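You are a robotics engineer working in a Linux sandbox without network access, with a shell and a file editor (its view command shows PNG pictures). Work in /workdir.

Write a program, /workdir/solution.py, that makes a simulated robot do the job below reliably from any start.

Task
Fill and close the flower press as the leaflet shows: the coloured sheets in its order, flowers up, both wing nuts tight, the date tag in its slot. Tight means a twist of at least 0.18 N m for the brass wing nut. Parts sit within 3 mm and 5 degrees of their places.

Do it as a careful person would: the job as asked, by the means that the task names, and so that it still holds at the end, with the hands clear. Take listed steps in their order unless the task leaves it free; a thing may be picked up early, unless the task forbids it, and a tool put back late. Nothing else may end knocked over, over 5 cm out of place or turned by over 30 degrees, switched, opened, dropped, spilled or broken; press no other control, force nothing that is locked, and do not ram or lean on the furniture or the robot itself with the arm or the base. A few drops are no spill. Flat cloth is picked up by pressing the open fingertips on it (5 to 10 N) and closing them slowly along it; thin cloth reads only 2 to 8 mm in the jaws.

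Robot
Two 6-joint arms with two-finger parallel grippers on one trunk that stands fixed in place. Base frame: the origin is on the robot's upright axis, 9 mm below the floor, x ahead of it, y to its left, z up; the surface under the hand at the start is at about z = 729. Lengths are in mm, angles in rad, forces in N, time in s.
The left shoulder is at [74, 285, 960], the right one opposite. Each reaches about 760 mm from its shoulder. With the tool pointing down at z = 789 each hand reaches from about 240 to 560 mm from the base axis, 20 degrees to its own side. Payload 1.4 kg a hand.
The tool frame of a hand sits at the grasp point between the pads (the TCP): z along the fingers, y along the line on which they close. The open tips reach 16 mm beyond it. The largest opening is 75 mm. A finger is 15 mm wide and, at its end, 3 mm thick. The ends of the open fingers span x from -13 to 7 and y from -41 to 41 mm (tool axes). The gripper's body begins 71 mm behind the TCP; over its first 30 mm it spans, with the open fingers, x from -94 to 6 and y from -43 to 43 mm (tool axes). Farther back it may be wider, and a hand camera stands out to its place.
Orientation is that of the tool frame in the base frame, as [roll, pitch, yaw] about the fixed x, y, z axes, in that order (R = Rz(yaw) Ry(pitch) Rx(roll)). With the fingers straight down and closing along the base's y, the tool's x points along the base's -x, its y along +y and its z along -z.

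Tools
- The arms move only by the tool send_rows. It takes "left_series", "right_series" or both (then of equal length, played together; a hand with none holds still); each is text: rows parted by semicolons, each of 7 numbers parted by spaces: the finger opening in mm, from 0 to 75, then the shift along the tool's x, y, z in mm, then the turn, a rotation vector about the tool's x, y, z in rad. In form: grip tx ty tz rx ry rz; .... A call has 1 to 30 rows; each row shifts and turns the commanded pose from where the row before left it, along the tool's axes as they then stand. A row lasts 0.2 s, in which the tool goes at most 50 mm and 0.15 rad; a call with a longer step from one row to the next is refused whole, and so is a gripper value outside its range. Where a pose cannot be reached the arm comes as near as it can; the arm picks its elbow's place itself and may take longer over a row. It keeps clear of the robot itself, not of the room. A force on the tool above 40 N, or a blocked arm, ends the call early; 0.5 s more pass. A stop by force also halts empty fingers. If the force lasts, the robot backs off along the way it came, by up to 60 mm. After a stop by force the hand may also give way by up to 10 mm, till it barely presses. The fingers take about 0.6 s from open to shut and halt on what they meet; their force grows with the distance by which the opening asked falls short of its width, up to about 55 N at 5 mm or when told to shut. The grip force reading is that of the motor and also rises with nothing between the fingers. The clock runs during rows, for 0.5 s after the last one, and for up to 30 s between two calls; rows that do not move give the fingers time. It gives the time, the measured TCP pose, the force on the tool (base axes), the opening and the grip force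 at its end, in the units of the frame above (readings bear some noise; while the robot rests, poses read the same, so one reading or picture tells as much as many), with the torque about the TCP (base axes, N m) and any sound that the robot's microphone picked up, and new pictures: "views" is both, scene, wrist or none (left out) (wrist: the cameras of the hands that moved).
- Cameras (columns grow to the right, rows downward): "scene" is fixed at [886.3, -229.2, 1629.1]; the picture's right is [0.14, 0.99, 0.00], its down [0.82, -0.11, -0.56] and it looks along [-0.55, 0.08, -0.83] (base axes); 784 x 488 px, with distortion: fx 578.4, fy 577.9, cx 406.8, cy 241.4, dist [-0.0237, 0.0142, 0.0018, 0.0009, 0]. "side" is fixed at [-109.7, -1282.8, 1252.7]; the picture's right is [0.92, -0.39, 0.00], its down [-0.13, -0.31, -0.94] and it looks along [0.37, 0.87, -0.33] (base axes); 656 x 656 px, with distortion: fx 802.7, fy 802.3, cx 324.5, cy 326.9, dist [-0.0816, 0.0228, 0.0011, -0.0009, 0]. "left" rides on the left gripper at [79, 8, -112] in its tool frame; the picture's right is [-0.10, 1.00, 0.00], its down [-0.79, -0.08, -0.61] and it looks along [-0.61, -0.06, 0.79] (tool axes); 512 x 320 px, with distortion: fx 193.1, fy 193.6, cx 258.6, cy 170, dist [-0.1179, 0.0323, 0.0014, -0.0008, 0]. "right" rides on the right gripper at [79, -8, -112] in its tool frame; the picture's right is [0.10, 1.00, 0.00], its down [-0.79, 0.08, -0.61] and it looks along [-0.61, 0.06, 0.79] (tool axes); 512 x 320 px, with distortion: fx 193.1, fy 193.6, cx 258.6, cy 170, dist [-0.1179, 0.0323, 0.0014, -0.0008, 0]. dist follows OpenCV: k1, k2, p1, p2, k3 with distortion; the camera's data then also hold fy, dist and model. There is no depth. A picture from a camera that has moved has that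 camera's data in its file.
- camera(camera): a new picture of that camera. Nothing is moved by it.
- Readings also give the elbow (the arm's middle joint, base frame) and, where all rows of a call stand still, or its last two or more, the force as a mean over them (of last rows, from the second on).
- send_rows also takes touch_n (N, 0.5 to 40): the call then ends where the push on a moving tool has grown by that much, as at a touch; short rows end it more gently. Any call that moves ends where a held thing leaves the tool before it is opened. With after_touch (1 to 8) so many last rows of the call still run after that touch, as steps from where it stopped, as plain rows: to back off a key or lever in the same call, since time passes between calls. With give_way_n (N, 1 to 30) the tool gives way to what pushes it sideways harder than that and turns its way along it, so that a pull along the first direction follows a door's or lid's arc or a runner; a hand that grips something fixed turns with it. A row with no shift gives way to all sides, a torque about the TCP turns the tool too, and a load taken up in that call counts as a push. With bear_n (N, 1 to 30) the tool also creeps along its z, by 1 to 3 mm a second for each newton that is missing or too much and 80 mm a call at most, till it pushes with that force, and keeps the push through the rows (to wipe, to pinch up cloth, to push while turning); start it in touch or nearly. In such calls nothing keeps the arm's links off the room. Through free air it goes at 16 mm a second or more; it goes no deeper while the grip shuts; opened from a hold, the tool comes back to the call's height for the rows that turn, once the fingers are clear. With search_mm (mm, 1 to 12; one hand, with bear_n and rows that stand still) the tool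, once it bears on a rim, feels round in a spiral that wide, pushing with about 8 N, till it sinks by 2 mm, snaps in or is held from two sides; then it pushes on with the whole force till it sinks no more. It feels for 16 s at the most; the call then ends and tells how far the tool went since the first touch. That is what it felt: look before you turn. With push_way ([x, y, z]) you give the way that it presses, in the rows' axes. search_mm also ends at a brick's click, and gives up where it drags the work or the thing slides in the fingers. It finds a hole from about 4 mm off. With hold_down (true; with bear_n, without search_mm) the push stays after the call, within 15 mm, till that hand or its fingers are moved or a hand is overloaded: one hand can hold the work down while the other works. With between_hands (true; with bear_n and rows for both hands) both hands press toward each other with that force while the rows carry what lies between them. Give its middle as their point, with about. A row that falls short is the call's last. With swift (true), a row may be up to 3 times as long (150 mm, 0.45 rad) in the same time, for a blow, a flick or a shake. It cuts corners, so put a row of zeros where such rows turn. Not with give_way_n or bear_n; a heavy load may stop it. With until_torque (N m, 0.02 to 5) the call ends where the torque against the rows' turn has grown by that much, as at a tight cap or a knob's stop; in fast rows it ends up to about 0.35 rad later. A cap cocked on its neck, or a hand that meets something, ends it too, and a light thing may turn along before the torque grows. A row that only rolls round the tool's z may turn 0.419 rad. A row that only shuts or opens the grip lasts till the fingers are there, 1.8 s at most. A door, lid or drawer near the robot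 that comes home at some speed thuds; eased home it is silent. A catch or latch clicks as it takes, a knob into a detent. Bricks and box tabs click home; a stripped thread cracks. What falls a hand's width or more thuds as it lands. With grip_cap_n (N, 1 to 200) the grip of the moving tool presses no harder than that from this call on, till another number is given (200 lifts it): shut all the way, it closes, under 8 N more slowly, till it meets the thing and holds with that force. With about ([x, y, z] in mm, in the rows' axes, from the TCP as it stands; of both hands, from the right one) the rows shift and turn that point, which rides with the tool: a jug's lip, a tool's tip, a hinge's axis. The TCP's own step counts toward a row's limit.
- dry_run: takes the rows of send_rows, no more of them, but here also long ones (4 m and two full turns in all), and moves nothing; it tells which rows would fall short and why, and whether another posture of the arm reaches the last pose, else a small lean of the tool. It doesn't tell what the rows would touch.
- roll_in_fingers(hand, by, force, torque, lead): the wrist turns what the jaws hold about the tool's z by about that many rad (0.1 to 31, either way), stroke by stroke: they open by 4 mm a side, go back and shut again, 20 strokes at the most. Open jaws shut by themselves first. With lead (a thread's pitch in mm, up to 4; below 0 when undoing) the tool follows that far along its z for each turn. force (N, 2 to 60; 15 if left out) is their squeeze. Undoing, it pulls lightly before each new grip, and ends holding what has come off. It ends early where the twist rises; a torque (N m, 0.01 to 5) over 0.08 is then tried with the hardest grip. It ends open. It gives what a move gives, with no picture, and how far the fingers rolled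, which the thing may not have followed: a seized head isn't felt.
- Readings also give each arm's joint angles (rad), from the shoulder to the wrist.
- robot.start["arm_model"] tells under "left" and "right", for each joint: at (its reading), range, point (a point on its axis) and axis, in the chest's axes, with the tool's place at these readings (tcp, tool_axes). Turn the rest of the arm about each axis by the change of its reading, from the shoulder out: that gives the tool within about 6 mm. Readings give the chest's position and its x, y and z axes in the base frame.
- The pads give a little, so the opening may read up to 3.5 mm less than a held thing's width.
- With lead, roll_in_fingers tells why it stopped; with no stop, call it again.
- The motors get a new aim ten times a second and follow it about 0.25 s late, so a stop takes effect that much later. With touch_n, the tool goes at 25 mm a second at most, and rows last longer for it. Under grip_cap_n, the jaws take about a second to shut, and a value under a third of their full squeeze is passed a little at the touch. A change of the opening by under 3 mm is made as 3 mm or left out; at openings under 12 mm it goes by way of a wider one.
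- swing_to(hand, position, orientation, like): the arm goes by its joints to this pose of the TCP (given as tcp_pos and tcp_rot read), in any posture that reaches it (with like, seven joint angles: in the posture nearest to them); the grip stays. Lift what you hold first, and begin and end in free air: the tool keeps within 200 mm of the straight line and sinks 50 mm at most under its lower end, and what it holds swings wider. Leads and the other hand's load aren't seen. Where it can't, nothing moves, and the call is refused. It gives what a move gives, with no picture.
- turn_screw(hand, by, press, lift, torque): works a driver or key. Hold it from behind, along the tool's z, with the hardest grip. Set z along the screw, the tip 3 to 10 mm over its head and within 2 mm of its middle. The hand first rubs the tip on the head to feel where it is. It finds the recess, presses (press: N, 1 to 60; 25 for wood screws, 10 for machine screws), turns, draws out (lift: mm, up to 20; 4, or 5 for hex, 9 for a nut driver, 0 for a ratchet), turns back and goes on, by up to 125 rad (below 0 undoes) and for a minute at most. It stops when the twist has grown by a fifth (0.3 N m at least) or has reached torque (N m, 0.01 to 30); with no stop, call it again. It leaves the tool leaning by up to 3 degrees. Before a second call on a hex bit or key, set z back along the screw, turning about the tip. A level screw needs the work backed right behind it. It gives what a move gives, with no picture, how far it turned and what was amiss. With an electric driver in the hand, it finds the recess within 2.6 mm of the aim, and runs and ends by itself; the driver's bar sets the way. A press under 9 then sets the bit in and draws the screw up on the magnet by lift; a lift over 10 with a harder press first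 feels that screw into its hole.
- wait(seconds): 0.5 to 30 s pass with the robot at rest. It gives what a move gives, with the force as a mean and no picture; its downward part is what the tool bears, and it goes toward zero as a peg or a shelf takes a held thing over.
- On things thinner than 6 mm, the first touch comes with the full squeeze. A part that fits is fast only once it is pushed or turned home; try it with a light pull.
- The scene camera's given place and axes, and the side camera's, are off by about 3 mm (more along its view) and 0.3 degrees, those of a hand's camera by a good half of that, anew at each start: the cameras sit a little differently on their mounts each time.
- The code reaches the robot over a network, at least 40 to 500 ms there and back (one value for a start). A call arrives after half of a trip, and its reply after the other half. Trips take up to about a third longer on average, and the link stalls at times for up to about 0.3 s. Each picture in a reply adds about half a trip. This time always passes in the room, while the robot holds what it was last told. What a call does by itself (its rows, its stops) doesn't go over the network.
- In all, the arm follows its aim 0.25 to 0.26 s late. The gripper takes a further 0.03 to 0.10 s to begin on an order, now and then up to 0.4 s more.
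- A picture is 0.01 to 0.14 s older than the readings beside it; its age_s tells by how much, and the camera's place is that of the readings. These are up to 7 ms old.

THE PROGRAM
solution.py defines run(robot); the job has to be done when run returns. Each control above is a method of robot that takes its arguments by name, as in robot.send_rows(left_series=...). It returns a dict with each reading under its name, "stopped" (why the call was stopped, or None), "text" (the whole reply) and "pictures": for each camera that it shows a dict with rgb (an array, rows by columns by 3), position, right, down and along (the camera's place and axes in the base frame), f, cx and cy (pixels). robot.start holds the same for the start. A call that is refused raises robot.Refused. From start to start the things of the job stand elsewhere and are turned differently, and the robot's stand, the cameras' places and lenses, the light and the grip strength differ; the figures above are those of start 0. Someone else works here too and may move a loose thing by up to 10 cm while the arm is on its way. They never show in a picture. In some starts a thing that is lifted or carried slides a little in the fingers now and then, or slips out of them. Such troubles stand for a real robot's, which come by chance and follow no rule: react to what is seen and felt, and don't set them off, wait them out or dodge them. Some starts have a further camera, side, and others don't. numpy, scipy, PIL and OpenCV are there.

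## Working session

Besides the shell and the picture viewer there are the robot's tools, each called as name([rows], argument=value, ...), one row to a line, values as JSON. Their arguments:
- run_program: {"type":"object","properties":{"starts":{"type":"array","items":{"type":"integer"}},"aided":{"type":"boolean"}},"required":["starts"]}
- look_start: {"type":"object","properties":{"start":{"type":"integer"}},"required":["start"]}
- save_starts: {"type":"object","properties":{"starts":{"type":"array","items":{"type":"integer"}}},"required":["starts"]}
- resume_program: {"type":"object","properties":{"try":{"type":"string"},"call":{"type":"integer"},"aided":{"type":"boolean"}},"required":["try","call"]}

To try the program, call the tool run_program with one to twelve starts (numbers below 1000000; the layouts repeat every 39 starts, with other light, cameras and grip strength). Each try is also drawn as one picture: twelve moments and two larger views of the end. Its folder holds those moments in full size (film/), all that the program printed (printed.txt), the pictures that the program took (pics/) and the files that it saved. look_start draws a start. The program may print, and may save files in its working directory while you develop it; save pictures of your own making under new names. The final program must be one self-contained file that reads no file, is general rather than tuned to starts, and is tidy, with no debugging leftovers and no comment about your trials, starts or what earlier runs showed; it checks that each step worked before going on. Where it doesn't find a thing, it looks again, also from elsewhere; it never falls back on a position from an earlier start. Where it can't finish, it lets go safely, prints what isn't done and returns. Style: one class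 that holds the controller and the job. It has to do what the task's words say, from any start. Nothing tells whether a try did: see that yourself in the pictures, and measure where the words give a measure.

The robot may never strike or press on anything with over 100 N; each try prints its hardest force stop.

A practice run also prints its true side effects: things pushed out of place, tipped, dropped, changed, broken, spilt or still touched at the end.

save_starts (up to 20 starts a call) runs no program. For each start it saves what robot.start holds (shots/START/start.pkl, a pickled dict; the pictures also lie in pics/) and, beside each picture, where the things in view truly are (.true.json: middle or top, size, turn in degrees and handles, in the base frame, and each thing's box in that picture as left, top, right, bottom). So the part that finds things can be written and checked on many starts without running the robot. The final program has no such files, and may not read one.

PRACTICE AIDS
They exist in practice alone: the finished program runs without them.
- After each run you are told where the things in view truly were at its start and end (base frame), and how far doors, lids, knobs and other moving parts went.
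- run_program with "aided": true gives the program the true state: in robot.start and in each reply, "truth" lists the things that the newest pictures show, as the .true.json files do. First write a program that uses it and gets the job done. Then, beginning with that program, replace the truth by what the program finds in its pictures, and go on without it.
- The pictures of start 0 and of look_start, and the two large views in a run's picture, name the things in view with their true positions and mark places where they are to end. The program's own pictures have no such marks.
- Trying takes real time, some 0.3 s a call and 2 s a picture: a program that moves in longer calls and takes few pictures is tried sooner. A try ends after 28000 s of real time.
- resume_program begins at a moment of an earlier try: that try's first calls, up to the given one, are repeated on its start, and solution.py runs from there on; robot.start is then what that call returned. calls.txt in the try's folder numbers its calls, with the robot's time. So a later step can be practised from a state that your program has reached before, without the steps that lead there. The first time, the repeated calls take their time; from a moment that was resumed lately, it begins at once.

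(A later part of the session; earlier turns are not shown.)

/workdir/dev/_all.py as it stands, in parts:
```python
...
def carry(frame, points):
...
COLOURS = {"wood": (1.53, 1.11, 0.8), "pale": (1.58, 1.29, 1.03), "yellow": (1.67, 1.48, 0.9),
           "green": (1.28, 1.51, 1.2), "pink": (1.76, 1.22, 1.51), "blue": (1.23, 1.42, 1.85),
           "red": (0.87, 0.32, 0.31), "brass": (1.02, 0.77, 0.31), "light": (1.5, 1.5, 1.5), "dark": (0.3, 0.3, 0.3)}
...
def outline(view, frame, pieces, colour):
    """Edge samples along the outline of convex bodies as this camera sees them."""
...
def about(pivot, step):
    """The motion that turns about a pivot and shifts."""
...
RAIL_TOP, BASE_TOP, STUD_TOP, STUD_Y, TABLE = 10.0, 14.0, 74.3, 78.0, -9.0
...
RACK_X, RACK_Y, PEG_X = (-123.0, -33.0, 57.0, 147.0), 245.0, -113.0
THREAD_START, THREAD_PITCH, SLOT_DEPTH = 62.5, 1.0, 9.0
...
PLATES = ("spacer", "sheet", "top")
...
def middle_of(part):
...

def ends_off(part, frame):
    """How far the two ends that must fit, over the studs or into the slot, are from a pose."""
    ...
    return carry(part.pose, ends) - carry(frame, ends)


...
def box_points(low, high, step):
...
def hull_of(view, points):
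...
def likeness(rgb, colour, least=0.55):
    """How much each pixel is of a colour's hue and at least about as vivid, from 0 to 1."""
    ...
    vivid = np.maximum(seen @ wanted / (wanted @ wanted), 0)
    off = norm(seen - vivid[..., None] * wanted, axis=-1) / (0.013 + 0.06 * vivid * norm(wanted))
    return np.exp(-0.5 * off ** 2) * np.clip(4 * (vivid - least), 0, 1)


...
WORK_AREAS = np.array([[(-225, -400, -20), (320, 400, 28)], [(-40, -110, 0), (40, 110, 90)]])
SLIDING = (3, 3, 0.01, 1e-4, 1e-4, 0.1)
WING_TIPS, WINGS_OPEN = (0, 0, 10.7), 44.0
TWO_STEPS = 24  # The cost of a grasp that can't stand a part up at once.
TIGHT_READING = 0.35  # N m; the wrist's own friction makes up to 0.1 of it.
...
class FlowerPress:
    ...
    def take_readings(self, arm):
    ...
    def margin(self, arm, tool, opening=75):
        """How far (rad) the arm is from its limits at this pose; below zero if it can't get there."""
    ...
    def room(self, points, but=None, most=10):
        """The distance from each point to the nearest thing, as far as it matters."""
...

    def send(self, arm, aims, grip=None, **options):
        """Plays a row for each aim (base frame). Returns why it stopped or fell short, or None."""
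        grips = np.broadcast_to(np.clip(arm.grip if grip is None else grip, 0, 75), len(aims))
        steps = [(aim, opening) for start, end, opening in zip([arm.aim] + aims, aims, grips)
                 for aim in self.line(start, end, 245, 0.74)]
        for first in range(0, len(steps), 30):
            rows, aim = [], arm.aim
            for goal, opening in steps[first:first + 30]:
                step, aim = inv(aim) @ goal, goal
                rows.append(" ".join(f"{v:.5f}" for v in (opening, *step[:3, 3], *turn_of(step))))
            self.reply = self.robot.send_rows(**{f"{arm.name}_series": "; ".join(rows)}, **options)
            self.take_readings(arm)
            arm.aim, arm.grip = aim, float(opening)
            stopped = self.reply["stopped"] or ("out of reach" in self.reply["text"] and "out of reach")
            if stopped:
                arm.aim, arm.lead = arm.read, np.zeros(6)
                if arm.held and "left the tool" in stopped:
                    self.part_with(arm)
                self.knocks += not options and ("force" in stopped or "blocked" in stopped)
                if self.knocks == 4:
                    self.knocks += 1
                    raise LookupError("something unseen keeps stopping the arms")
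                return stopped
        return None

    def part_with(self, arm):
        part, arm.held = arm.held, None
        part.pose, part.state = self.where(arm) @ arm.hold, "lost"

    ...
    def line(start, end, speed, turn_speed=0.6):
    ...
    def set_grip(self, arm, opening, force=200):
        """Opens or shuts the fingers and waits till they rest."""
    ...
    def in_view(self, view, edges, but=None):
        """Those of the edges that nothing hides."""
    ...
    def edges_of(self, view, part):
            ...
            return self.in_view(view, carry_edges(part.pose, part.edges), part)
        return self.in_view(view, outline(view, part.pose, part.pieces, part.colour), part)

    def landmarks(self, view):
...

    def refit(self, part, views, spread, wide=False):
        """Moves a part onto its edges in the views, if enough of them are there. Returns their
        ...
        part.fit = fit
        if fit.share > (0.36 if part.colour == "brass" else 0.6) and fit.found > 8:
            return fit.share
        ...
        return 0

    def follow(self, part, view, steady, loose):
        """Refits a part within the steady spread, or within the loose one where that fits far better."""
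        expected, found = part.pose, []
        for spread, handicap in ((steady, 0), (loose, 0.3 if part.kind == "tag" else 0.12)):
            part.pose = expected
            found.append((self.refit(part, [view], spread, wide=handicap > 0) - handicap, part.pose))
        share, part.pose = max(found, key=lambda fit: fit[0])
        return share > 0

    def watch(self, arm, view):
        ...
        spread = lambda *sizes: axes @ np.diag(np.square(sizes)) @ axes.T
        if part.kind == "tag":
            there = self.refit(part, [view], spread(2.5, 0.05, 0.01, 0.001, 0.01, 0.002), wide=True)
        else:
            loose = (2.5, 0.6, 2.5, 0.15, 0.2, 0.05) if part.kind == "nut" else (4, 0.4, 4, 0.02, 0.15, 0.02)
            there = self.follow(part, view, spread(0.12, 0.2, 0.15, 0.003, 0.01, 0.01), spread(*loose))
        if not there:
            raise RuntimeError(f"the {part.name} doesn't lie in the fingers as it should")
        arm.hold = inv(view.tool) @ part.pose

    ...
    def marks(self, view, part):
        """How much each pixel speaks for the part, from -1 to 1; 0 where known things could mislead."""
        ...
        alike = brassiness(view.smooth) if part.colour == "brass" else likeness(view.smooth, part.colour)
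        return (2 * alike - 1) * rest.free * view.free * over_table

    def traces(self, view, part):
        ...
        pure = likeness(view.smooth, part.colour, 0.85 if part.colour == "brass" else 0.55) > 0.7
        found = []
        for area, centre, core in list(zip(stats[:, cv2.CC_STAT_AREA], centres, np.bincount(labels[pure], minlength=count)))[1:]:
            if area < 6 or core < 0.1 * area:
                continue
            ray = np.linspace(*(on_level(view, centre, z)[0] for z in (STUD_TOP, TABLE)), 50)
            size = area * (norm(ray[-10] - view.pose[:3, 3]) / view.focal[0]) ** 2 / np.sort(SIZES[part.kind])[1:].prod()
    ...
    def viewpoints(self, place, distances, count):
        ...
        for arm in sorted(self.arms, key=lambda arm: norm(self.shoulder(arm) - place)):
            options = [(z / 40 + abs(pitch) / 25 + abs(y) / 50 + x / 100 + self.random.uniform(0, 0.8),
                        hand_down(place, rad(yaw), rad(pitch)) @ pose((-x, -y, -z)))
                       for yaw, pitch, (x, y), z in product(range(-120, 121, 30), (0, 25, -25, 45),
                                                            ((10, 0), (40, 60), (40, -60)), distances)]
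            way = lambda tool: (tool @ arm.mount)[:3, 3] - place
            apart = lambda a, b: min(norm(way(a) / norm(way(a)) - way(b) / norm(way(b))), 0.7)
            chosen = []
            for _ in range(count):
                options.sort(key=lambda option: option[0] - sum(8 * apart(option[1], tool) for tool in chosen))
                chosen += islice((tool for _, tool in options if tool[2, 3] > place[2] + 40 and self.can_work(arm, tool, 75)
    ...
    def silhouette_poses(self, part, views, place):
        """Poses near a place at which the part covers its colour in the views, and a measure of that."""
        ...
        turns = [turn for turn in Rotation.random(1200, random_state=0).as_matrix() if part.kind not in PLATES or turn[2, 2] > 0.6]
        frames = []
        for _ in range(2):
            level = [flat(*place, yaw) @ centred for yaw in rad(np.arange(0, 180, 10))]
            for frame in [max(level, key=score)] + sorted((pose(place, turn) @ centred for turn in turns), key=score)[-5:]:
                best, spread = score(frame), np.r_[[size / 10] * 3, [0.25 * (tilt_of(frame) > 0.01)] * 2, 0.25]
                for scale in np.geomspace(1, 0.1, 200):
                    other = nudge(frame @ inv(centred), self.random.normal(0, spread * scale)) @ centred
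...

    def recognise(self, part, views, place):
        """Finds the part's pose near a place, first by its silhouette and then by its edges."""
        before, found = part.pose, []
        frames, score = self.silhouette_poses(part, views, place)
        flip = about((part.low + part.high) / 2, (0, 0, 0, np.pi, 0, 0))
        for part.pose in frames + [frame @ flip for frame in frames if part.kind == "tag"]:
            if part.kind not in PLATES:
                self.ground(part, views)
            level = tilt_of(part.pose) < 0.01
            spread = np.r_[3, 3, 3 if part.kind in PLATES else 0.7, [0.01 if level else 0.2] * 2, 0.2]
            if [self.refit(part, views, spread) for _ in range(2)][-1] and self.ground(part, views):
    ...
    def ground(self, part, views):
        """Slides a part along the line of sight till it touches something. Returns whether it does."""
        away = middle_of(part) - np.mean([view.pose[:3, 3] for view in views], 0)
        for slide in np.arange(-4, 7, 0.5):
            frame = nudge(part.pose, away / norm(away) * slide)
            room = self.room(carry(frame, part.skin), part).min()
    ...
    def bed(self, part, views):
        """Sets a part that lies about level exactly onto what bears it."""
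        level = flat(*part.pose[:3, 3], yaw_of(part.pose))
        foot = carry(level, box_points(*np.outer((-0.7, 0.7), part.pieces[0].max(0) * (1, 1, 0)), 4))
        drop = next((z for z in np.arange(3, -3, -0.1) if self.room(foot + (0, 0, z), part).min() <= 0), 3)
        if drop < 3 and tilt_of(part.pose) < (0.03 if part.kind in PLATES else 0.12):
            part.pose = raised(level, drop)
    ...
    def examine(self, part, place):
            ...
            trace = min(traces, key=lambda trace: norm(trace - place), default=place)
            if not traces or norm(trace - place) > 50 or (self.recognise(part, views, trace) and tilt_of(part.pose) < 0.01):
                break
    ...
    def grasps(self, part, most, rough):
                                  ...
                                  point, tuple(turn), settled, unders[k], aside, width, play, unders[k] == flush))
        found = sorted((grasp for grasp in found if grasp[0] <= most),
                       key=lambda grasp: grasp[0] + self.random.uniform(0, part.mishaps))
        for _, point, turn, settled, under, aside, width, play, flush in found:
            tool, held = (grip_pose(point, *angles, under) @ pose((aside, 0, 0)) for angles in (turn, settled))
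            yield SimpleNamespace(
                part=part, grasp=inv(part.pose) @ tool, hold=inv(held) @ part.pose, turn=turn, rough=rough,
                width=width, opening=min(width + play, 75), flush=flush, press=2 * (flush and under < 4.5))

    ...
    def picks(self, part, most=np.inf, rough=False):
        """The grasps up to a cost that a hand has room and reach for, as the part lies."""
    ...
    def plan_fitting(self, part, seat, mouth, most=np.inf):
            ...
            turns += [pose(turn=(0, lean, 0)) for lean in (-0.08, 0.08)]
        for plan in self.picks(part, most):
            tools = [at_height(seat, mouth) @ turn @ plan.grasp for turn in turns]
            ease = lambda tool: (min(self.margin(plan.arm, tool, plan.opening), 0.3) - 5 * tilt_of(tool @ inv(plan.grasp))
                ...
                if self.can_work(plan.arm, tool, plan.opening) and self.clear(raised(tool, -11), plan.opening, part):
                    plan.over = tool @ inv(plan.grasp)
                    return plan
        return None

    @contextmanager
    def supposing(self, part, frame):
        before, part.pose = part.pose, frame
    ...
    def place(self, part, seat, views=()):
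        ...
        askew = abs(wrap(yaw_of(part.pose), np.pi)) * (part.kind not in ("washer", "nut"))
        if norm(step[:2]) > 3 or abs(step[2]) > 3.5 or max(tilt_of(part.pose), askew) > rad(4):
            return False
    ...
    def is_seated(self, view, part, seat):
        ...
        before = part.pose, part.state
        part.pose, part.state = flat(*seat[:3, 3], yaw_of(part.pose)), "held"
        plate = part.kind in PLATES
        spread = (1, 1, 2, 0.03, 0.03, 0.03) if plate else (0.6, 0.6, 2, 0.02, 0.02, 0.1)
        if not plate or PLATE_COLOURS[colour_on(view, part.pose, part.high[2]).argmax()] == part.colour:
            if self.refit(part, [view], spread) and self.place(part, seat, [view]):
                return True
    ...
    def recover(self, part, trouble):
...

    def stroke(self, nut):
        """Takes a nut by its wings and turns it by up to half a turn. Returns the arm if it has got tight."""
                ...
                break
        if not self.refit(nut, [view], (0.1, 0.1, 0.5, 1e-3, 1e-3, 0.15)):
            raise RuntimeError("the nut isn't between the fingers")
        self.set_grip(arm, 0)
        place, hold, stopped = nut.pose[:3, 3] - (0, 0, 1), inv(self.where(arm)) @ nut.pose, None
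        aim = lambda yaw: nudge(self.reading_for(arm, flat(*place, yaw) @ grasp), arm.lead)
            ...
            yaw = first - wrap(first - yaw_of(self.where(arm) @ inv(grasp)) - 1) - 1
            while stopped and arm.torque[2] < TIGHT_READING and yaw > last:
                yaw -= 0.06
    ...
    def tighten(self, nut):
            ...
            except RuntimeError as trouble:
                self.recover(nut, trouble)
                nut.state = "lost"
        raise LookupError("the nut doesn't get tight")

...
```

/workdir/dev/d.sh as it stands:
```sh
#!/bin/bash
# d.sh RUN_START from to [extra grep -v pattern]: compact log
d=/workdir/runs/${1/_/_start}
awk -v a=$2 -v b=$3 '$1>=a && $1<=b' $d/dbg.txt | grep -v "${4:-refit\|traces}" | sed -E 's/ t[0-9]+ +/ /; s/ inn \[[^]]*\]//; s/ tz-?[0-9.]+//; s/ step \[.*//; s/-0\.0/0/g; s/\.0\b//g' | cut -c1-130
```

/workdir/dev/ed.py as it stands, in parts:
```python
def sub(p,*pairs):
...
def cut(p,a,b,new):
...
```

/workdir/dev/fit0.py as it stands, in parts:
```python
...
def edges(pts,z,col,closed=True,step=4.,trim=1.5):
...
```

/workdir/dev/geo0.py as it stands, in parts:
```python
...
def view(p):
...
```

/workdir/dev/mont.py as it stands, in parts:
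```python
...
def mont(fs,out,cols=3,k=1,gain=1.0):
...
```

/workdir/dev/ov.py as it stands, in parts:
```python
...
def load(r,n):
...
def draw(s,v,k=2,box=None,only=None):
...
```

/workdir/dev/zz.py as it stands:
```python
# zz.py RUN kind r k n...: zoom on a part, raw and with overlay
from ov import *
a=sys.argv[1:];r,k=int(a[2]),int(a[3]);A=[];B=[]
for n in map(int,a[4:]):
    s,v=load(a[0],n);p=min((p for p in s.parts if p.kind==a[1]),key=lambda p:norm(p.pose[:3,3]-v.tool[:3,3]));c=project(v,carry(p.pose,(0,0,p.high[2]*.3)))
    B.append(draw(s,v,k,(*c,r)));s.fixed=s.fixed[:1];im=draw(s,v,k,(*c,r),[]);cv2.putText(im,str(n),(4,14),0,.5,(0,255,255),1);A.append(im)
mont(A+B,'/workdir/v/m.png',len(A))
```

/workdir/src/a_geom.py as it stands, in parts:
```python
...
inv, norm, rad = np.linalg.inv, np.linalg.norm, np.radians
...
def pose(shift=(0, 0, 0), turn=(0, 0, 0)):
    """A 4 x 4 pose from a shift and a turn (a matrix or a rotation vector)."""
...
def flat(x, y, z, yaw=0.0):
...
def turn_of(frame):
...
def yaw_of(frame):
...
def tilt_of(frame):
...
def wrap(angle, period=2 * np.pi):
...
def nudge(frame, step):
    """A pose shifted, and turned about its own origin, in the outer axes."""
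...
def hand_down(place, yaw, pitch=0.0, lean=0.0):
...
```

View /workdir/v/m.png

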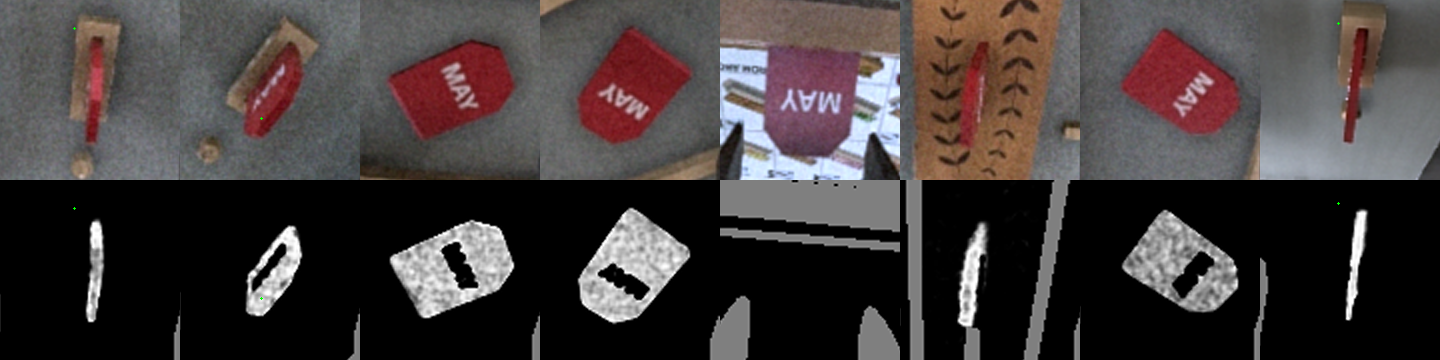

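```bash
cd /workdir/dev; cat > x.py <<'E'
from t_find import *
out=[]
for d in sorted(glob.glob('/workdir/runs/0[23]*')):
    r=os.path.basename(d).replace('start','');C=[]
    for f in sorted(glob.glob(d+'/v*.pkl'))[:7]:
        try: s,v=load(r,int(f[-8:-4]))
        except Exception: continue
        if int(f[-8:-4])>20 or len(s.parts)<2: continue
        m=np.zeros(v.free.shape,np.uint8);cv2.fillConvexPoly(m,hull_of(v,carry(s.parts[1].pose,np.maximum(s.parts[1].pieces[0],(-9,-99,12)))),1);m=cv2.erode(m,np.ones((3,3)))*(v.free>0)
        c=v.smooth[m>0];c=c[c[:,0]>1.7*c[:,1]];C+=list(c)
    if len(C)>30:
        C=np.array(C);out.append((r,C))
for ref in [(0.87,.32,.31),(0.87,.31,.32),(0.87,.3,.33),(0.87,.3,.35)]:
    COLOURS['red']=ref;print(ref,np.percentile([likeness(C,'red').mean() for r,C in out],[0,10,50,90]))
print(len(out),np.percentile([np.median(C,0)/60 for r,C in out],[0,50,100],axis=0))
E
python3 x.py
```

```text
(0.87, 0.32, 0.31) [0.6  0.68 0.76 0.78]
(0.87, 0.31, 0.32) [0.56 0.63 0.73 0.76]
(0.87, 0.3, 0.33) [0.47 0.53 0.65 0.71]
(0.87, 0.3, 0.35) [0.37 0.42 0.55 0.67]
34 [[0.5  0.16 0.13]
 [0.91 0.33 0.32]
 [1.16 0.45 0.49]]
```

```bash
cd /workdir; dev/d.sh 031_118 345 470 'traces\|refit\|look\|shift'; dev/d.sh 031_118 354 366 xx | cut -c1-100;  echo; dev/d.sh 031_133 613 640 'traces';dev/d.sh 031_133 641 680 'look\|refit\|grip\|pre-o'
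```

```text
345 seated True [-0.6 -0.1 37.2 0 0 0]
345 ===== top
345 approach left top [143.5 2.7 35.5 -116.9 0 -40] 0 [-36   0   0]
354 ===== top
354 find top
358 recognise False top [143 0 10 0 0 0] tilt 0
360 recognise False top [143 0 10 0 0 0] tilt 0
364 recognise False top [143 0 10 0 0 0] tilt 0
366 recognise False top [143 0 10 0 0 0] tilt 0
370 recognise False top [143 0 10 0 0 0] tilt 0
372 recognise False top [143 0 10 0 0 0] tilt 0
379 recognise False top [143 0 10 0 0 0] tilt 0
381 recognise False top [143 0 10 0 0 0] tilt 0
389 recognise False top [143 0 10 0 0 0] tilt 0
391 recognise False top [143 0 10 0 0 0] tilt 0
413 recognise False top [143 0 10 0 0 0] tilt 0
415 recognise False top [143 0 10 0 0 0] tilt 0
442 recognise True top [146.8 3.6 9.9 0 0 8.1] tilt 0
442 approach right top [176.2 2.2 31.4 -90 0 -40] 0 [-67.94   0.     0.  ]
451 ===== top
451 find top
457 recognise True top [85.7 8.5 10 0 0 -0.4] tilt 0
457 approach right top [116.7 1.8 33.3 -80.8 4.6 -29.7] 0 [-18.48   0.     0.  ]
466 ===== top
466 find top
354 ===== top
354 find top
356 look l [94.4 28.4 76.3 -29.9 45.1 -0.1] n174 0.64 o74.9 F [-1.8 0.9 1.9]
358 look l [86.7 0.3 76.1 -0.3 45 0] n190 0.74 o74.9 F [-3.9 3 1.5]
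358 traces [148.7 16.6 4.6]
358 traces [148.4 -3.5 4.6]
358 refit top [214.5 -47.6 -22 0 0 8.4] n45 0.42
358 refit top [214.5 -47.6 -22 0 0 8.4] n45 0.42
358 refit top [182.5 -22.8 -9.2 0 0 10.5] n44 0.35
358 refit top [182.5 -22.8 -9.2 0 0 10.5] n44 0.35
358 recognise False top [143 0 10 0 0 0] tilt 0
360 look l [114.3 48.5 77.4 -59.9 44.7 -0.2] n155 0.58 o74.9 F [1.3 -0.6 1.3]
360 traces [148.7 16.6 4.6]
360 traces [148.4 -3.5 4.6]
360 traces
360 refit top [232.1 -51.6 -30 0 0 19.2] n35 0.26
360 refit top [232.1 -51.6 -30 0 0 19.2] n35 0.26
360 refit top [253.9 -83.8 -40.8 0 0 22.4] n31 0.26
360 refit top [253.9 -83.8 -40.8 0 0 22.4] n31 0.26
360 recognise False top [143 0 10 0 0 0] tilt 0
362 look l [91.6 -4.2 74 0 44.9 0.4] n187 0.75 o74.9 F [-5.2 2.9 1.2]
364 look l [120.3 45.4 75.9 -60 44.7 0] n160 0.60 o74.9 F [-0.6 -0.6 2.7]
364 traces [143.6 2.7 4.6]
364 traces
364 refit top [256.8 -100.3 -39.2 0 0 -151.3] n18 0.23
364 refit top [256.8 -100.3 -39.2 0 0 -151.3] n18 0.23
364 refit top [157.9 67.3 -166.6 0 0 113.6] n0 0.00
364 refit top [157.9 67.3 -166.6 0 0 113.6] n0 0.00
364 recognise False top [143 0 10 0 0 0] tilt 0
366 look l [98.6 24 75.6 -29.9 45 -0.1] n174 0.69 o74.9 F [0.2 -0.5 1.8]
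366 traces [143.6 2.7 4.6]
366 traces
366 traces [148.9 13.9 4.6]
366 refit top [227.6 -77.4 -29.7 0 0 -163.9] n35 0.26
366 refit top [227.6 -77.4 -29.7 0 0 -163.9] n35 0.26
366 refit top [280.6 -95 -56.6 0 0 25.5] n28 0.25
366 refit top [280.6 -95 -56.6 0 0 25.5] n28 0.25
366 recognise False top [143 0 10 0 0 0] tilt 0

615 look r [1.9 -80.3 96.5 115.6 12 0.2] n258 0.89 o43.6 F [0.4 0.3 2]
617 look r [1.7 -80.5 79.3 115.2 12 0] n231 0.87 o43.6 F [-2 -1.3 1]
617 refit nut [0.6 -78.1 58.3 0 0 115.8] n26 0.42
618 grip 0 28.5 55.6
629 pre-open [-0.2 -75.9 78 -63.2 11.8 0.2] F [0.4 -0.7 -0.1] T [ 0.08 07  0.05]
630 grip 44 43.9 0.1
633 look r [1.3 -80 98.9 118.1 11.6 0.3] n274 0.92 o43.9 F [-1.2 0.2 1.8]
635 look r [2.8 -80.5 77.6 117 12.1 -0.2] n232 0.88 o43.9 F [-4.2 -2.2 1.5]
635 refit nut [0.6 -78.1 57.8 0 0 117.3] n6 0.09
635 ===== nut
635 find nut
637 look r [-6.3 -68 109 120 0.8 0] n299 0.97 o75 F [0.4 0.1 1]
640 look r [4.5 -90.7 110.6 -89.8 0.7 -0.2] n249 0.97 o75 F [-3.7 -2.5 0.3]
642 traces
643 traces [-5.2 -70.9 67.5]
646 traces [-3.3 -70.8 74.3] [11.3 -79.9 60.7]
649 traces [11.3 -66.2 59] [15.7 -88.9 57.3]
653 traces
653 traces [11.7 -84.2 60.7] [-7 -69.9 60.7]
653 recognise True nut [0.5 -77.1 58.7 -1 0.3 -172.3] tilt 1
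655 traces
655 traces [11.7 -84.2 60.7] [-7 -69.9 60.7]
655 traces
655 recognise True nut [0.4 -77.2 59 -1.2 0.9 -171.8] tilt 1
```

```bash
cd /workdir; dev/d.sh 031_122 29 42 'traces\|shift'; dev/d.sh 031_122 414 428 'traces\|shift';
```

```text
30 look r [-122.3 242.1 34.3 90.1 11.8 0] n281 0.99 o65.8 F [-4 -4.5 1.2]
30 refit spacer [-123 244.9 10 0 0 -0.1] n90 0.98
30 refitW spacer [-123.1 244.9 10 0 0 -0.1] n90 0.98
32 grip 0 51.6 10.8
33 look r [-120.3 245.3 21.9 90.1 12.3 0.3] n183 0.99 o51.6 F [-5.4 -6 1.3]
35 look r [-122 242.8 35 90.1 11.7 -0.2] n181 0.99 o51.6 F [4 5 -1.6]
35 refit spacer [-122.1 242.3 23.3 -0.8 0.3 0] n69 0.98
35 refitW spacer [-122 242.7 25.1 0.4 0.2 -0.1] n68 0.96
35 insert [0 -2.2 86.4 90 12 0]
37 look r [0.3 1.9 100 90.5 12 -0.3] n229 0.98 o51.4 F [-1.4 -0.7 1]
37 refit spacer [0.2 1.5 88.3 -0.5 0.4 0.3] n29 0.41
37 refitW spacer [-0.4 1.4 88.4 3.7 -0.4 0.9] n48 0.65
39 look r [0.5 1.8 91.2 89.3 8.6 -1] n217 0.99 o51.4 F [-0.4 -1.4 1.9]
39 refit spacer [-0.3 0.7 79.6 0.3 0.3 -0.2] n44 0.58
39 refitW spacer [-0.3 0.7 79.6 0.3 0.3 -0.2] n42 0.55
39 !! insert the spacer doesn't lie in the fingers as it should
39 !! advance the spacer doesn't lie in the fingers as it should
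41 look r [-122.1 242.5 54.9 89.8 12.2 0.6] n191 1.00 o51.4 F [-1.3 -0.2 0.5]
414 look r [-1 -77.4 83.6 -60.4 -0.2 0] n275 0.93 o36.3 F [0.7 0.5 -2.2]
414 refit washer [-0.3 -78.3 53.6 0 -0.1 0.3] n25 0.89
414 refit washer [-0.1 -78.4 53.2 0 0 0.3] n25 0.89
414 seated True [-0.1 -78.4 53.2 0 0 0.3]
414 ===== nut
414 approach right nut [-78.4 -26.3 20.3 2.6 12 0] 44.3 
416 look r [-79.5 -26.2 48.7 2.7 11.9 0] n258 0.99 o44.2 F [0.3 0 1.9]
416 refit nut [-75.6 -26.1 0 0 0 2.8] n52 0.87
416 refitW nut [-75.5 -26.1 0 0 0 2.8] n51 0.87
418 look r [-77.7 -26.7 37.3 2.7 11.9 0] n226 0.99 o44.2 F [-2 -0.5 0.2]
418 refit nut [-75.5 -26 0 0 0 2.6] n57 0.94
418 refitW nut [-75.4 -25.9 0 0 0 2.1] n57 0.94
420 grip 0 29.8 16.3
421 look r [-77.2 -26.8 19.6 2.9 12.1 -0.2] n178 0.96 o29.8 F [-1.7 0.2 1.7]
423 look r [-78.2 -27.3 35.8 2.9 11.7 -0.1] n222 0.98 o29.8 F [0.3 -0.9 -2.4]
423 refit nut [-76.2 -27.2 16.6 0.1 -0.1 2.8] n39 0.95
423 refitW nut [-77.4 -27.4 18.5 0.6 -1.8 3.8] n40 0.95
423 insert [-2.3 78 94.6 0 12 0]
425 look r [-3.5 77.3 109 0 12.3 -0.4] n326 0.99 o29.7 F [0.6 0.1 1]
425 refit nut [-1.2 77.4 89.8 0.4 -1.1 -0.1] n34 0.79
425 refitW nut [-4.3 77 94.2 -0.2 -9.3 -0.6] n39 0.98
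425 refit top [0.1 0.3 41.2 0 0 -0.2] n74 0.99
425 !! insert the nut doesn't go in
425 !! advance the nut doesn't go in
427 look r [-75.7 -25.9 45.4 2.6 11.8 0.4] n248 0.99 o29.5 F [0.1 -0.3 2.5]
```

```bash
cd /workdir/dev; cat > x.py <<'E'
from t_find import *
ims=[]
for r,n,k in [('031_118',356,'top'),('031_118',358,'top')]:
    s,v=load(r,n);s.tray=TRAYS[1];p=[p for p in s.parts if p.kind==k][0];m=s.marks(v,p)
    ims.append(draw(s,v,1));s.fixed=s.fixed[:1];v.bal=np.repeat(((m+1)*127).astype(np.uint8)[...,None],3,2);ims.append(draw(s,v,1,None,[]))
for n in(37,39):
    s,v=load('031_122',n);ims.append(draw(s,v,2)[100:420,256:768].copy())
mont(ims,'/workdir/v/m2.png',2)
E
python3 x.py; python3 zz.py 031_133 nut 35 4 609 617 635 640; cp ../v/m.png ../v/m3.png; python3 zz.py 031_122 nut 35 4 423 425 427; python3 -c "
import cv2,numpy as np
cv2.imwrite('/workdir/v/m.png',np.hstack([cv2.imread('/workdir/v/m3.png'),cv2.imread('/workdir/v/m.png')]))"
```

```text
(no output)
```

View /workdir/v/m2.png

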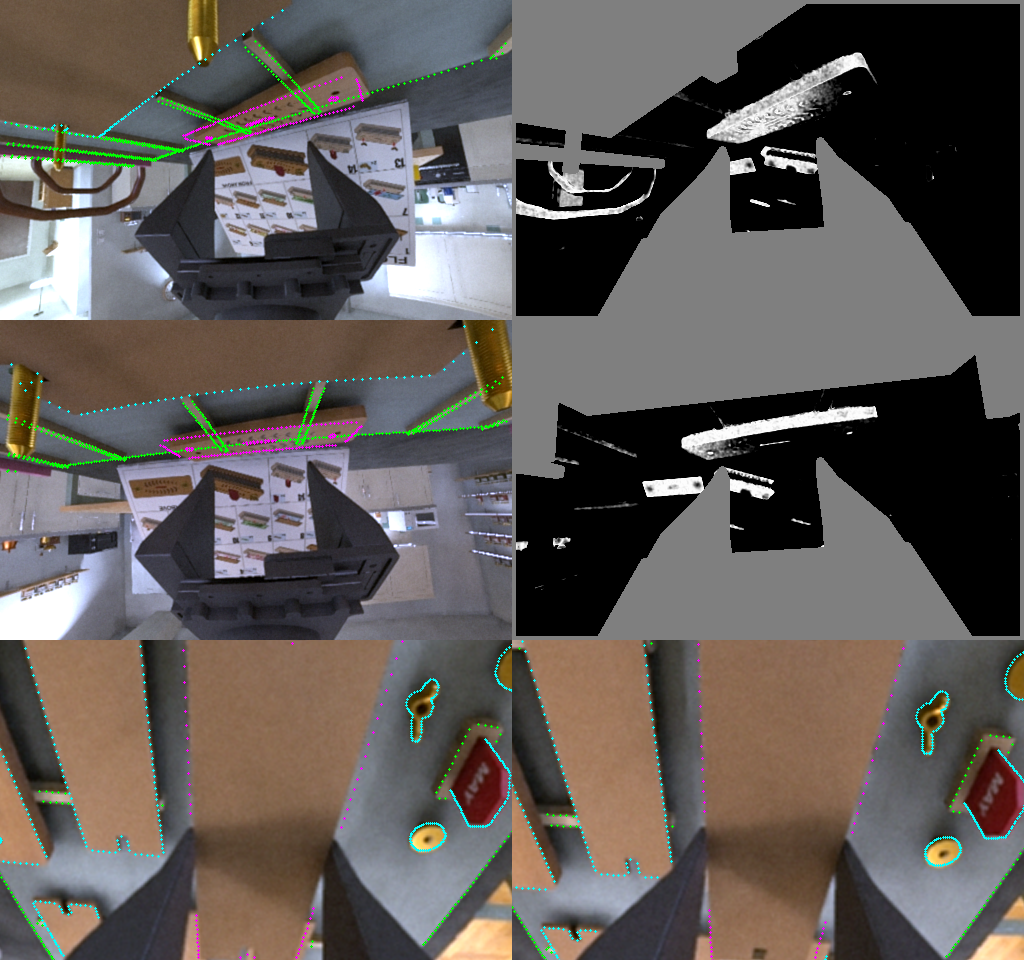

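View /workdir/v/m.png

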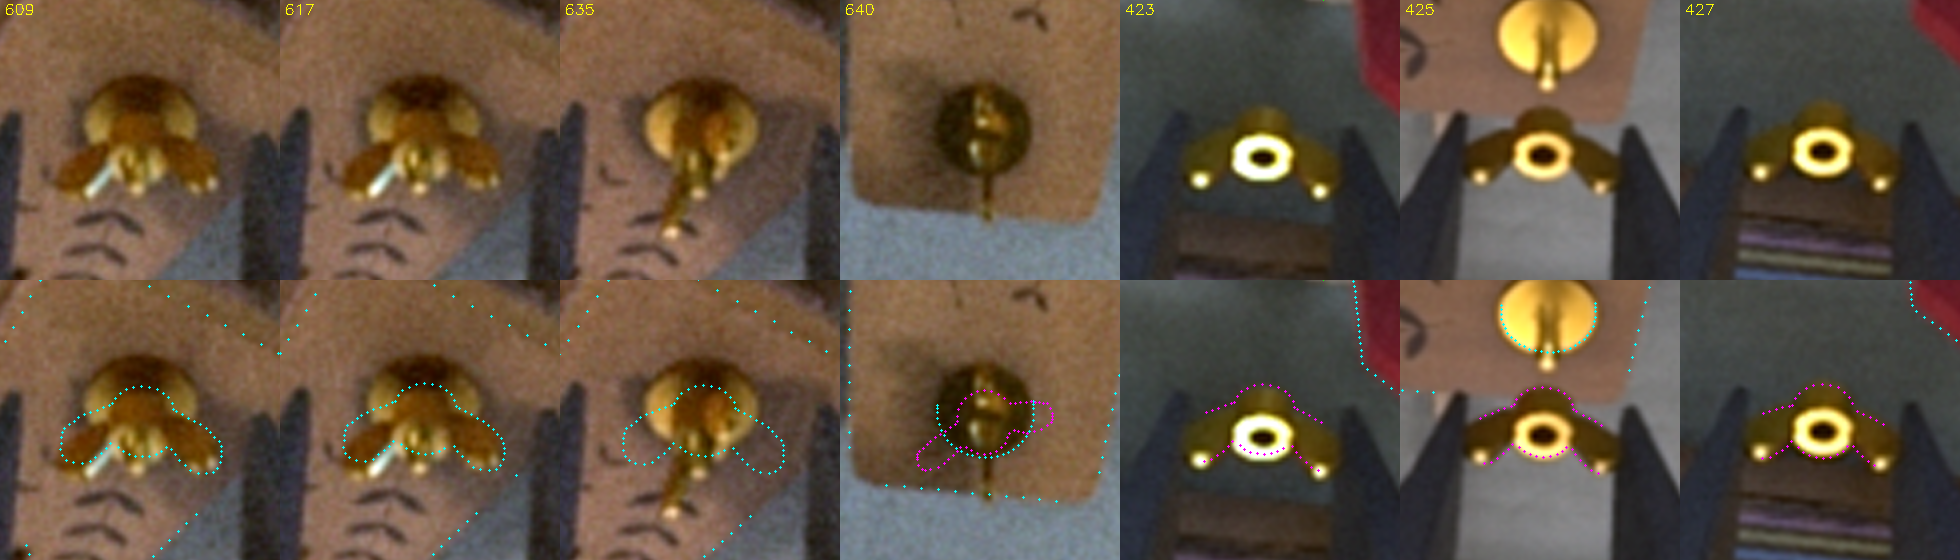

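```bash
cd /workdir/dev; cat > /tmp/e.py <<'E'
from ed import *
C,D,E,F,G=['/workdir/src/%s.py'%n for n in 'c_kit d_ctrl e_look f_plan g_job'.split()]
sub(C,('''def ends_off(''','''def facing(part):
    """The way that points up when a part lies flat."""
    return part.pose[:3, 0] * np.copysign(1, part.pose[2, 0]) if part.kind == "tag" else part.pose[:3, 2]


def slope_of(part):
    return np.arccos(np.clip(facing(part)[2], -1, 1))


def ends_off('''),
('''    off = norm(seen - vivid[..., None] * wanted, axis=-1) / (0.013 + 0.06 * vivid * norm(wanted))
''','''    allowed = 0.013 + (0.15 if colour == "red" else 0.06) * vivid * norm(wanted)
    off = norm(seen - vivid[..., None] * wanted, axis=-1) / allowed
'''))
cut(D,'    def send(self','    def part_with','''    def send(self, arm, aims, grip=None, **options):
        """Plays a row for each aim (base frame). Returns why it stopped, or None."""
        todo = list(zip(aims, np.broadcast_to(np.clip(arm.grip if grip is None else grip, 0, 75), len(aims))))
        while todo:
            rows = []
            while todo and len(rows) < 30:
                aim, *beyond = self.line(arm.aim, todo[0][0], 245, 0.74)
                step, arm.aim, arm.grip = inv(arm.aim) @ aim, aim, float(todo[0][1])
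                rows.append(" ".join(f"{v:.5f}" for v in (arm.grip, *step[:3, 3], *turn_of(step))))
                todo = todo if beyond else todo[1:]
            self.reply = self.robot.send_rows(**{f"{arm.name}_series": "; ".join(rows)}, **options)
            self.take_readings(arm)
            stopped = self.reply["stopped"]
            if stopped:
                arm.aim, arm.lead = arm.read, np.zeros(6)
                if arm.held and "left the tool" in stopped:
                    self.part_with(arm)
                self.knocks += not options and ("force" in stopped or "blocked" in stopped)
                if self.knocks == 4:
                    self.knocks += 1
                    raise LookupError("something unseen keeps stopping the arms")
                return stopped
            if "out of reach" in self.reply["text"]:
                arm.aim = nudge(arm.read, arm.lead)
        return None

''')
sub(E,('''        return self.in_view(view, outline(view, part.pose, part.pieces, part.colour), part)
''','''        pieces = part.pieces
        if part.kind == "tag":
            spine = np.outer(np.arange(0, 20, 0.5), (0, 0, 1))
            sunk = spine[np.argmax(self.room(carry(part.pose, spine), part) > 0.3), 2]
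            pieces = [np.maximum(pieces[0], (-np.inf, -np.inf, sunk))]
        return self.in_view(view, outline(view, part.pose, pieces, part.colour), part)
'''),
('''        if fit.share > (0.36 if part.colour == "brass" else 0.6) and fit.found > 8:''',
 '''        if fit.share > (0.36 if part.colour == "brass" else least) and fit.found > 8:'''),
('def refit(self, part, views, spread, wide=False):','def refit(self, part, views, spread, wide=False, least=0.6):'),
('''        for spread, handicap in ((steady, 0), (loose, 0.3 if part.kind == "tag" else 0.12)):
            part.pose = expected
            found.append((self.refit(part, [view], spread, wide=handicap > 0) - handicap, part.pose))
        share, part.pose = max(found, key=lambda fit: fit[0])
''','''        near = self.refit(part, [view], steady, least=0.35 if part.state == "held" else 0.6), part.pose
        part.pose = expected
        far = self.refit(part, [view], loose, wide=True) - {"tag": 0.3, "nut": 0.2}.get(part.kind, 0.12), part.pose
        share, part.pose = max(near, far, key=lambda fit: fit[0])
'''),('        expected, found = part.pose, []\n','        expected = part.pose\n'),
('''        if part.kind == "tag":
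            there = self.refit(part, [view], spread(2.5, 0.05, 0.01, 0.001, 0.01, 0.002), wide=True)
        else:
            loose = (2.5, 0.6, 2.5, 0.15, 0.2, 0.05) if part.kind == "nut" else (4, 0.4, 4, 0.02, 0.15, 0.02)
            there = self.follow(part, view, spread(0.12, 0.2, 0.15, 0.003, 0.01, 0.01), spread(*loose))
        if not there:
''','''        loose = (2.5, 0.6, 2.5, 0.15, 0.2, 0.05) if part.kind == "nut" else (4, 0.4, 4, 0.02, 0.15, 0.02)
        if part.kind == "tag":
            self.refit(part, [view], spread(2.5, 0.05, 0.01, 0.001, 0.01, 0.002), wide=True)
        elif not self.follow(part, view, spread(0.12, 0.2, 0.15, 0.003, 0.01, 0.01), spread(*loose)):
'''),
('''        return (2 * alike - 1) * rest.free''','''        if part.kind == "tag":
            alike = np.maximum(alike, binary_fill_holes(alike > 0.5))
        return (2 * alike - 1) * rest.free'''),
('''            options = [(z / 40 + abs(pitch) / 25 + abs(y) / 50 + x / 100 + self.random.uniform(0, 0.8),
                        hand_down(place, rad(yaw), rad(pitch)) @ pose((-x, -y, -z)))
                       for yaw, pitch, (x, y), z in product(range(-120, 121, 30), (0, 25, -25, 45),
                                                            ((10, 0), (40, 60), (40, -60)), distances)]
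            way = lambda tool: (tool @ arm.mount)[:3, 3] - place
            apart = lambda a, b: min(norm(way(a) / norm(way(a)) - way(b) / norm(way(b))), 0.7)
            chosen = []
            for _ in range(count):
''','''            way = lambda tool: unit((tool @ arm.mount)[:3, 3] - place)
            apart = lambda a, b: min(norm(way(a) - way(b)), 0.7)
            options, chosen = [], []
            for yaw, pitch, y, z in product(range(-120, 121, 30), (0, 25, -25, 45), (0, 60, -60, 140, -140), distances):
                tool = hand_down(place, rad(yaw), rad(pitch)) @ pose((-40 if y else -10, -y, -z))
                grazing = 25 * max(0.7 - way(tool)[2], 0)
                options.append((z / 40 + abs(pitch) / 25 + abs(y) / 45 + grazing + self.random.uniform(0, 0.8), tool))
            for _ in range(count):
'''),
('''            level = [flat(*place, yaw) @ centred for yaw in rad(np.arange(0, 180, 10))]
            for frame in [max(level, key=score)] + sorted((pose(place, turn) @ centred for turn in turns), key=score)[-5:]:
                best, spread = score(frame), np.r_[[size / 10] * 3, [0.25 * (tilt_of(frame) > 0.01)] * 2, 0.25]
''','''            level = max((flat(*place, yaw) @ lying @ centred for yaw in rad(np.arange(0, 360, 10))), key=score)
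            for frame in [level] + sorted((pose(place, turn) @ centred for turn in turns), key=score)[-5:]:
                best, spread = score(frame), np.r_[[size / 10] * 3, [0.25 * (frame is not level)] * 2, 0.25]
'''),
('''        frames = []
        for _ in range(2):''','''        frames, lying = [], pose(turn=(0, np.pi / 2 * (part.kind == "tag"), 0))
        for _ in range(2):'''),
('''        before, found = part.pose, []
        frames, score = self.silhouette_poses(part, views, place)
''','''        before, found = part.pose, []
        for frame, spread in self.likely_poses(part):
            part.pose = frame
            if self.refit(part, views, spread, wide=True, least=0.8):
                part.state = "loose"
                return True
        frames, score = self.silhouette_poses(part, views, place)
'''),
('''    def recognise(self, part, views, place):
        """Finds the part's pose near a place, first by its silhouette and then by its edges."""
''','''    def likely_poses(self, part):
        """Poses, with their spreads, at which it is enough to find a part's edges."""
        if part.kind == "tag":
            yaw = np.pi * (part.pose[0, 0] < 0)
            return [(flat(PEG_X, 0, 0, yaw), IN_SLOT), (flat(0, 0, self.stack_top - SLOT_DEPTH, yaw), IN_SLOT)]
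        if part.kind in PLATES and abs(part.pose[2, 3] - RAIL_TOP) < 4:
            return [(flat(*part.pose[:2, 3], RAIL_TOP, yaw_of(part.pose)), np.multiply(SLIDING, 1.5))]
        return []

    def recognise(self, part, views, place):
        """Finds the part's pose where it is likely, or else near a place: first by its silhouette
        and then by its edges."""
'''),
('''        flip = about((part.low + part.high) / 2, (0, 0, 0, np.pi, 0, 0))
''','''        flip = about((part.low + part.high) / 2, (0, 0, 0, np.pi, 0, 0))
'''),
('level = tilt_of(part.pose) < 0.01\n','level = slope_of(part) < 0.01\n'),
('''        level = flat(*part.pose[:3, 3], yaw_of(part.pose))
        foot = carry(level, box_points(*np.outer((-0.7, 0.7), part.pieces[0].max(0) * (1, 1, 0)), 4))
''','''        body = box_points(part.pieces[0].min(0), part.pieces[0].max(0), 5)
        level = about(middle_of(part), np.r_[0, 0, 0, np.cross(facing(part), (0, 0, 1))]) @ part.pose
        foot = middle_of(part) + (carry(level, body) - middle_of(part)) * (0.7, 0.7, 1)
'''),
('if drop < 3 and tilt_of(part.pose) < (','if drop < 3 and slope_of(part) < ('),
('and tilt_of(part.pose) < 0.01):','and slope_of(part) < 0.01):'),
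('''        away = middle_of(part) - np.mean([view.pose[:3, 3] for view in views], 0)
''','''        away = unit(middle_of(part) - np.mean([view.pose[:3, 3] for view in views], 0))
'''),('away / norm(away) * slide','away * slide'))
sub(D,('SLIDING = (3, 3, 0.01, 1e-4, 1e-4, 0.1)\n','''# How far a part may be off where it lies flat, and where it stands in a slot.
SLIDING, IN_SLOT = (3, 3, 0.01, 1e-4, 1e-4, 0.1), (1, 1, 1.5, 0.02, 0.05, 0.01)
'''))
sub(F,('''        found = sorted((grasp for grasp in found if grasp[0] <= most),
                       key=lambda grasp: grasp[0] + self.random.uniform(0, part.mishaps))
        for _, point, turn, settled, under, aside, width, play, flush in found:
''','''        found = [(cost + self.random.uniform(0, part.mishaps), *rest) for cost, *rest in found if cost <= most]
        for cost, point, turn, settled, under, aside, width, play, flush in sorted(found, key=lambda grasp: grasp[0]):
'''),
('''                width=width, opening=min(width + play, 75), flush''','''                cost=cost, width=width, opening=min(width + play, 75), flush'''),
('''        for plan in self.picks(part, most):
            tools = [''','''        found = []
        for plan in self.picks(part, most):
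            if any(other.cost <= plan.cost for other in found):
                break
            tools = ['''),
('''                    plan.over = tool @ inv(plan.grasp)
                    return plan
        return None
''','''                    plan.over = tool @ inv(plan.grasp)
                    plan.cost += 25 * max(0.14 - self.margin(plan.arm, tool, plan.opening), 0)
                    found.append(plan)
                    break
        return min(found, key=lambda plan: plan.cost, default=None)
'''))
sub(G,('''max(tilt_of(part.pose), askew) > rad(4):''','''max(tilt_of(part.pose), askew) > rad(8 if part.kind == "tag" else 4):'''),
('''        part.pose, part.state = flat(*seat[:3, 3], yaw_of(part.pose)), "held"
        plate = part.kind in PLATES
        spread = (1, 1, 2, 0.03, 0.03, 0.03) if plate else (0.6, 0.6, 2, 0.02, 0.02, 0.1)
''','''        plate, tag = part.kind in PLATES, part.kind == "tag"
        part.pose, part.state = flat(*seat[:3, 3], yaw_of(part.pose)), "held"
        spread = (1, 1, 2, 0.03, 0.03, 0.03) if plate else IN_SLOT if tag else (0.6, 0.6, 2, 0.02, 0.02, 0.1)
'''),('if self.refit(part, [view], spread) and self.place','if self.refit(part, [view], spread, wide=tag) and self.place'),
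('''        if not self.refit(nut, [view], (0.1, 0.1, 0.5, 1e-3, 1e-3, 0.15)):
            raise RuntimeError("the nut isn't between the fingers")
        self.set_grip(arm, 0)
''','''        self.find_wings(nut, view)
        if abs(wrap(yaw_of(nut.pose) - first)) > 0.3:
            return None
        self.set_grip(arm, 0)
'''),
('''    def stroke(self, nut):''','''    def find_wings(self, nut, view):
        """Sees how far a nut on its stud has turned and sunk."""
        expected, found = nut.pose, []
        for turn in rad(np.arange(0, 180, 20)):
            nut.pose = expected @ flat(0, 0, 0, turn)
            found.append((self.refit(nut, [view], (0.1, 0.1, 0.5, 1e-3, 1e-3, 0.15)) - 0.1 * (turn > 0), nut.pose))
        share, nut.pose = max(found, key=lambda fit: fit[0])
        if not share:
            nut.state = "lost"
            raise RuntimeError("the nut isn't between the fingers")

    def stroke(self, nut):'''),
('''            while stopped and arm.torque[2] < TIGHT_READING and yaw > last:''','''            stopped = stopped and "torque" in stopped
            while stopped and arm.torque[2] < TIGHT_READING and yaw > last:'''),
('''                self.recover(nut, trouble)
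                nut.state = "lost"
''','''                self.recover(nut, trouble)
'''))
E
grep -n "def unit\|^def \|^import\|^from" ../src/a_geom.py; cat ed.py
```

```text
7:from contextlib import contextmanager, suppress
8:from functools import lru_cache
9:from itertools import chain, islice, permutations, product, takewhile
10:from types import SimpleNamespace
12:import cv2
13:import numpy as np
14:from scipy.ndimage import binary_fill_holes
15:from scipy.spatial.transform import Rotation
23:def pose(shift=(0, 0, 0), turn=(0, 0, 0)):
32:def flat(x, y, z, yaw=0.0):
36:def carry(frame, points):
40:def turn_of(frame):
44:def yaw_of(frame):
48:def tilt_of(frame):
52:def wrap(angle, period=2 * np.pi):
56:def gap(goal, now):
61:def nudge(frame, step):
67:def raised(frame, height):
71:def at_height(frame, z):
75:def hand_down(place, yaw, pitch=0.0, lean=0.0):
83:def arm_linkage(model, chest):
93:def forward(linkage, joints):
105:def joints_for(linkage, goal):
def sub(p,*pairs):
    p='/workdir/'+p;t=open(p).read()
    for a,b in pairs:
        assert t.count(a)>=1,a
        t=t.replace(a,b)
    open(p,'w').write(t)
def cut(p,a,b,new):
    p='/workdir/'+p;t=open(p).read();i=t.index(a);j=t.index(b,i) if b else len(t);open(p,'w').write(t[:i]+new+t[j:])
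```

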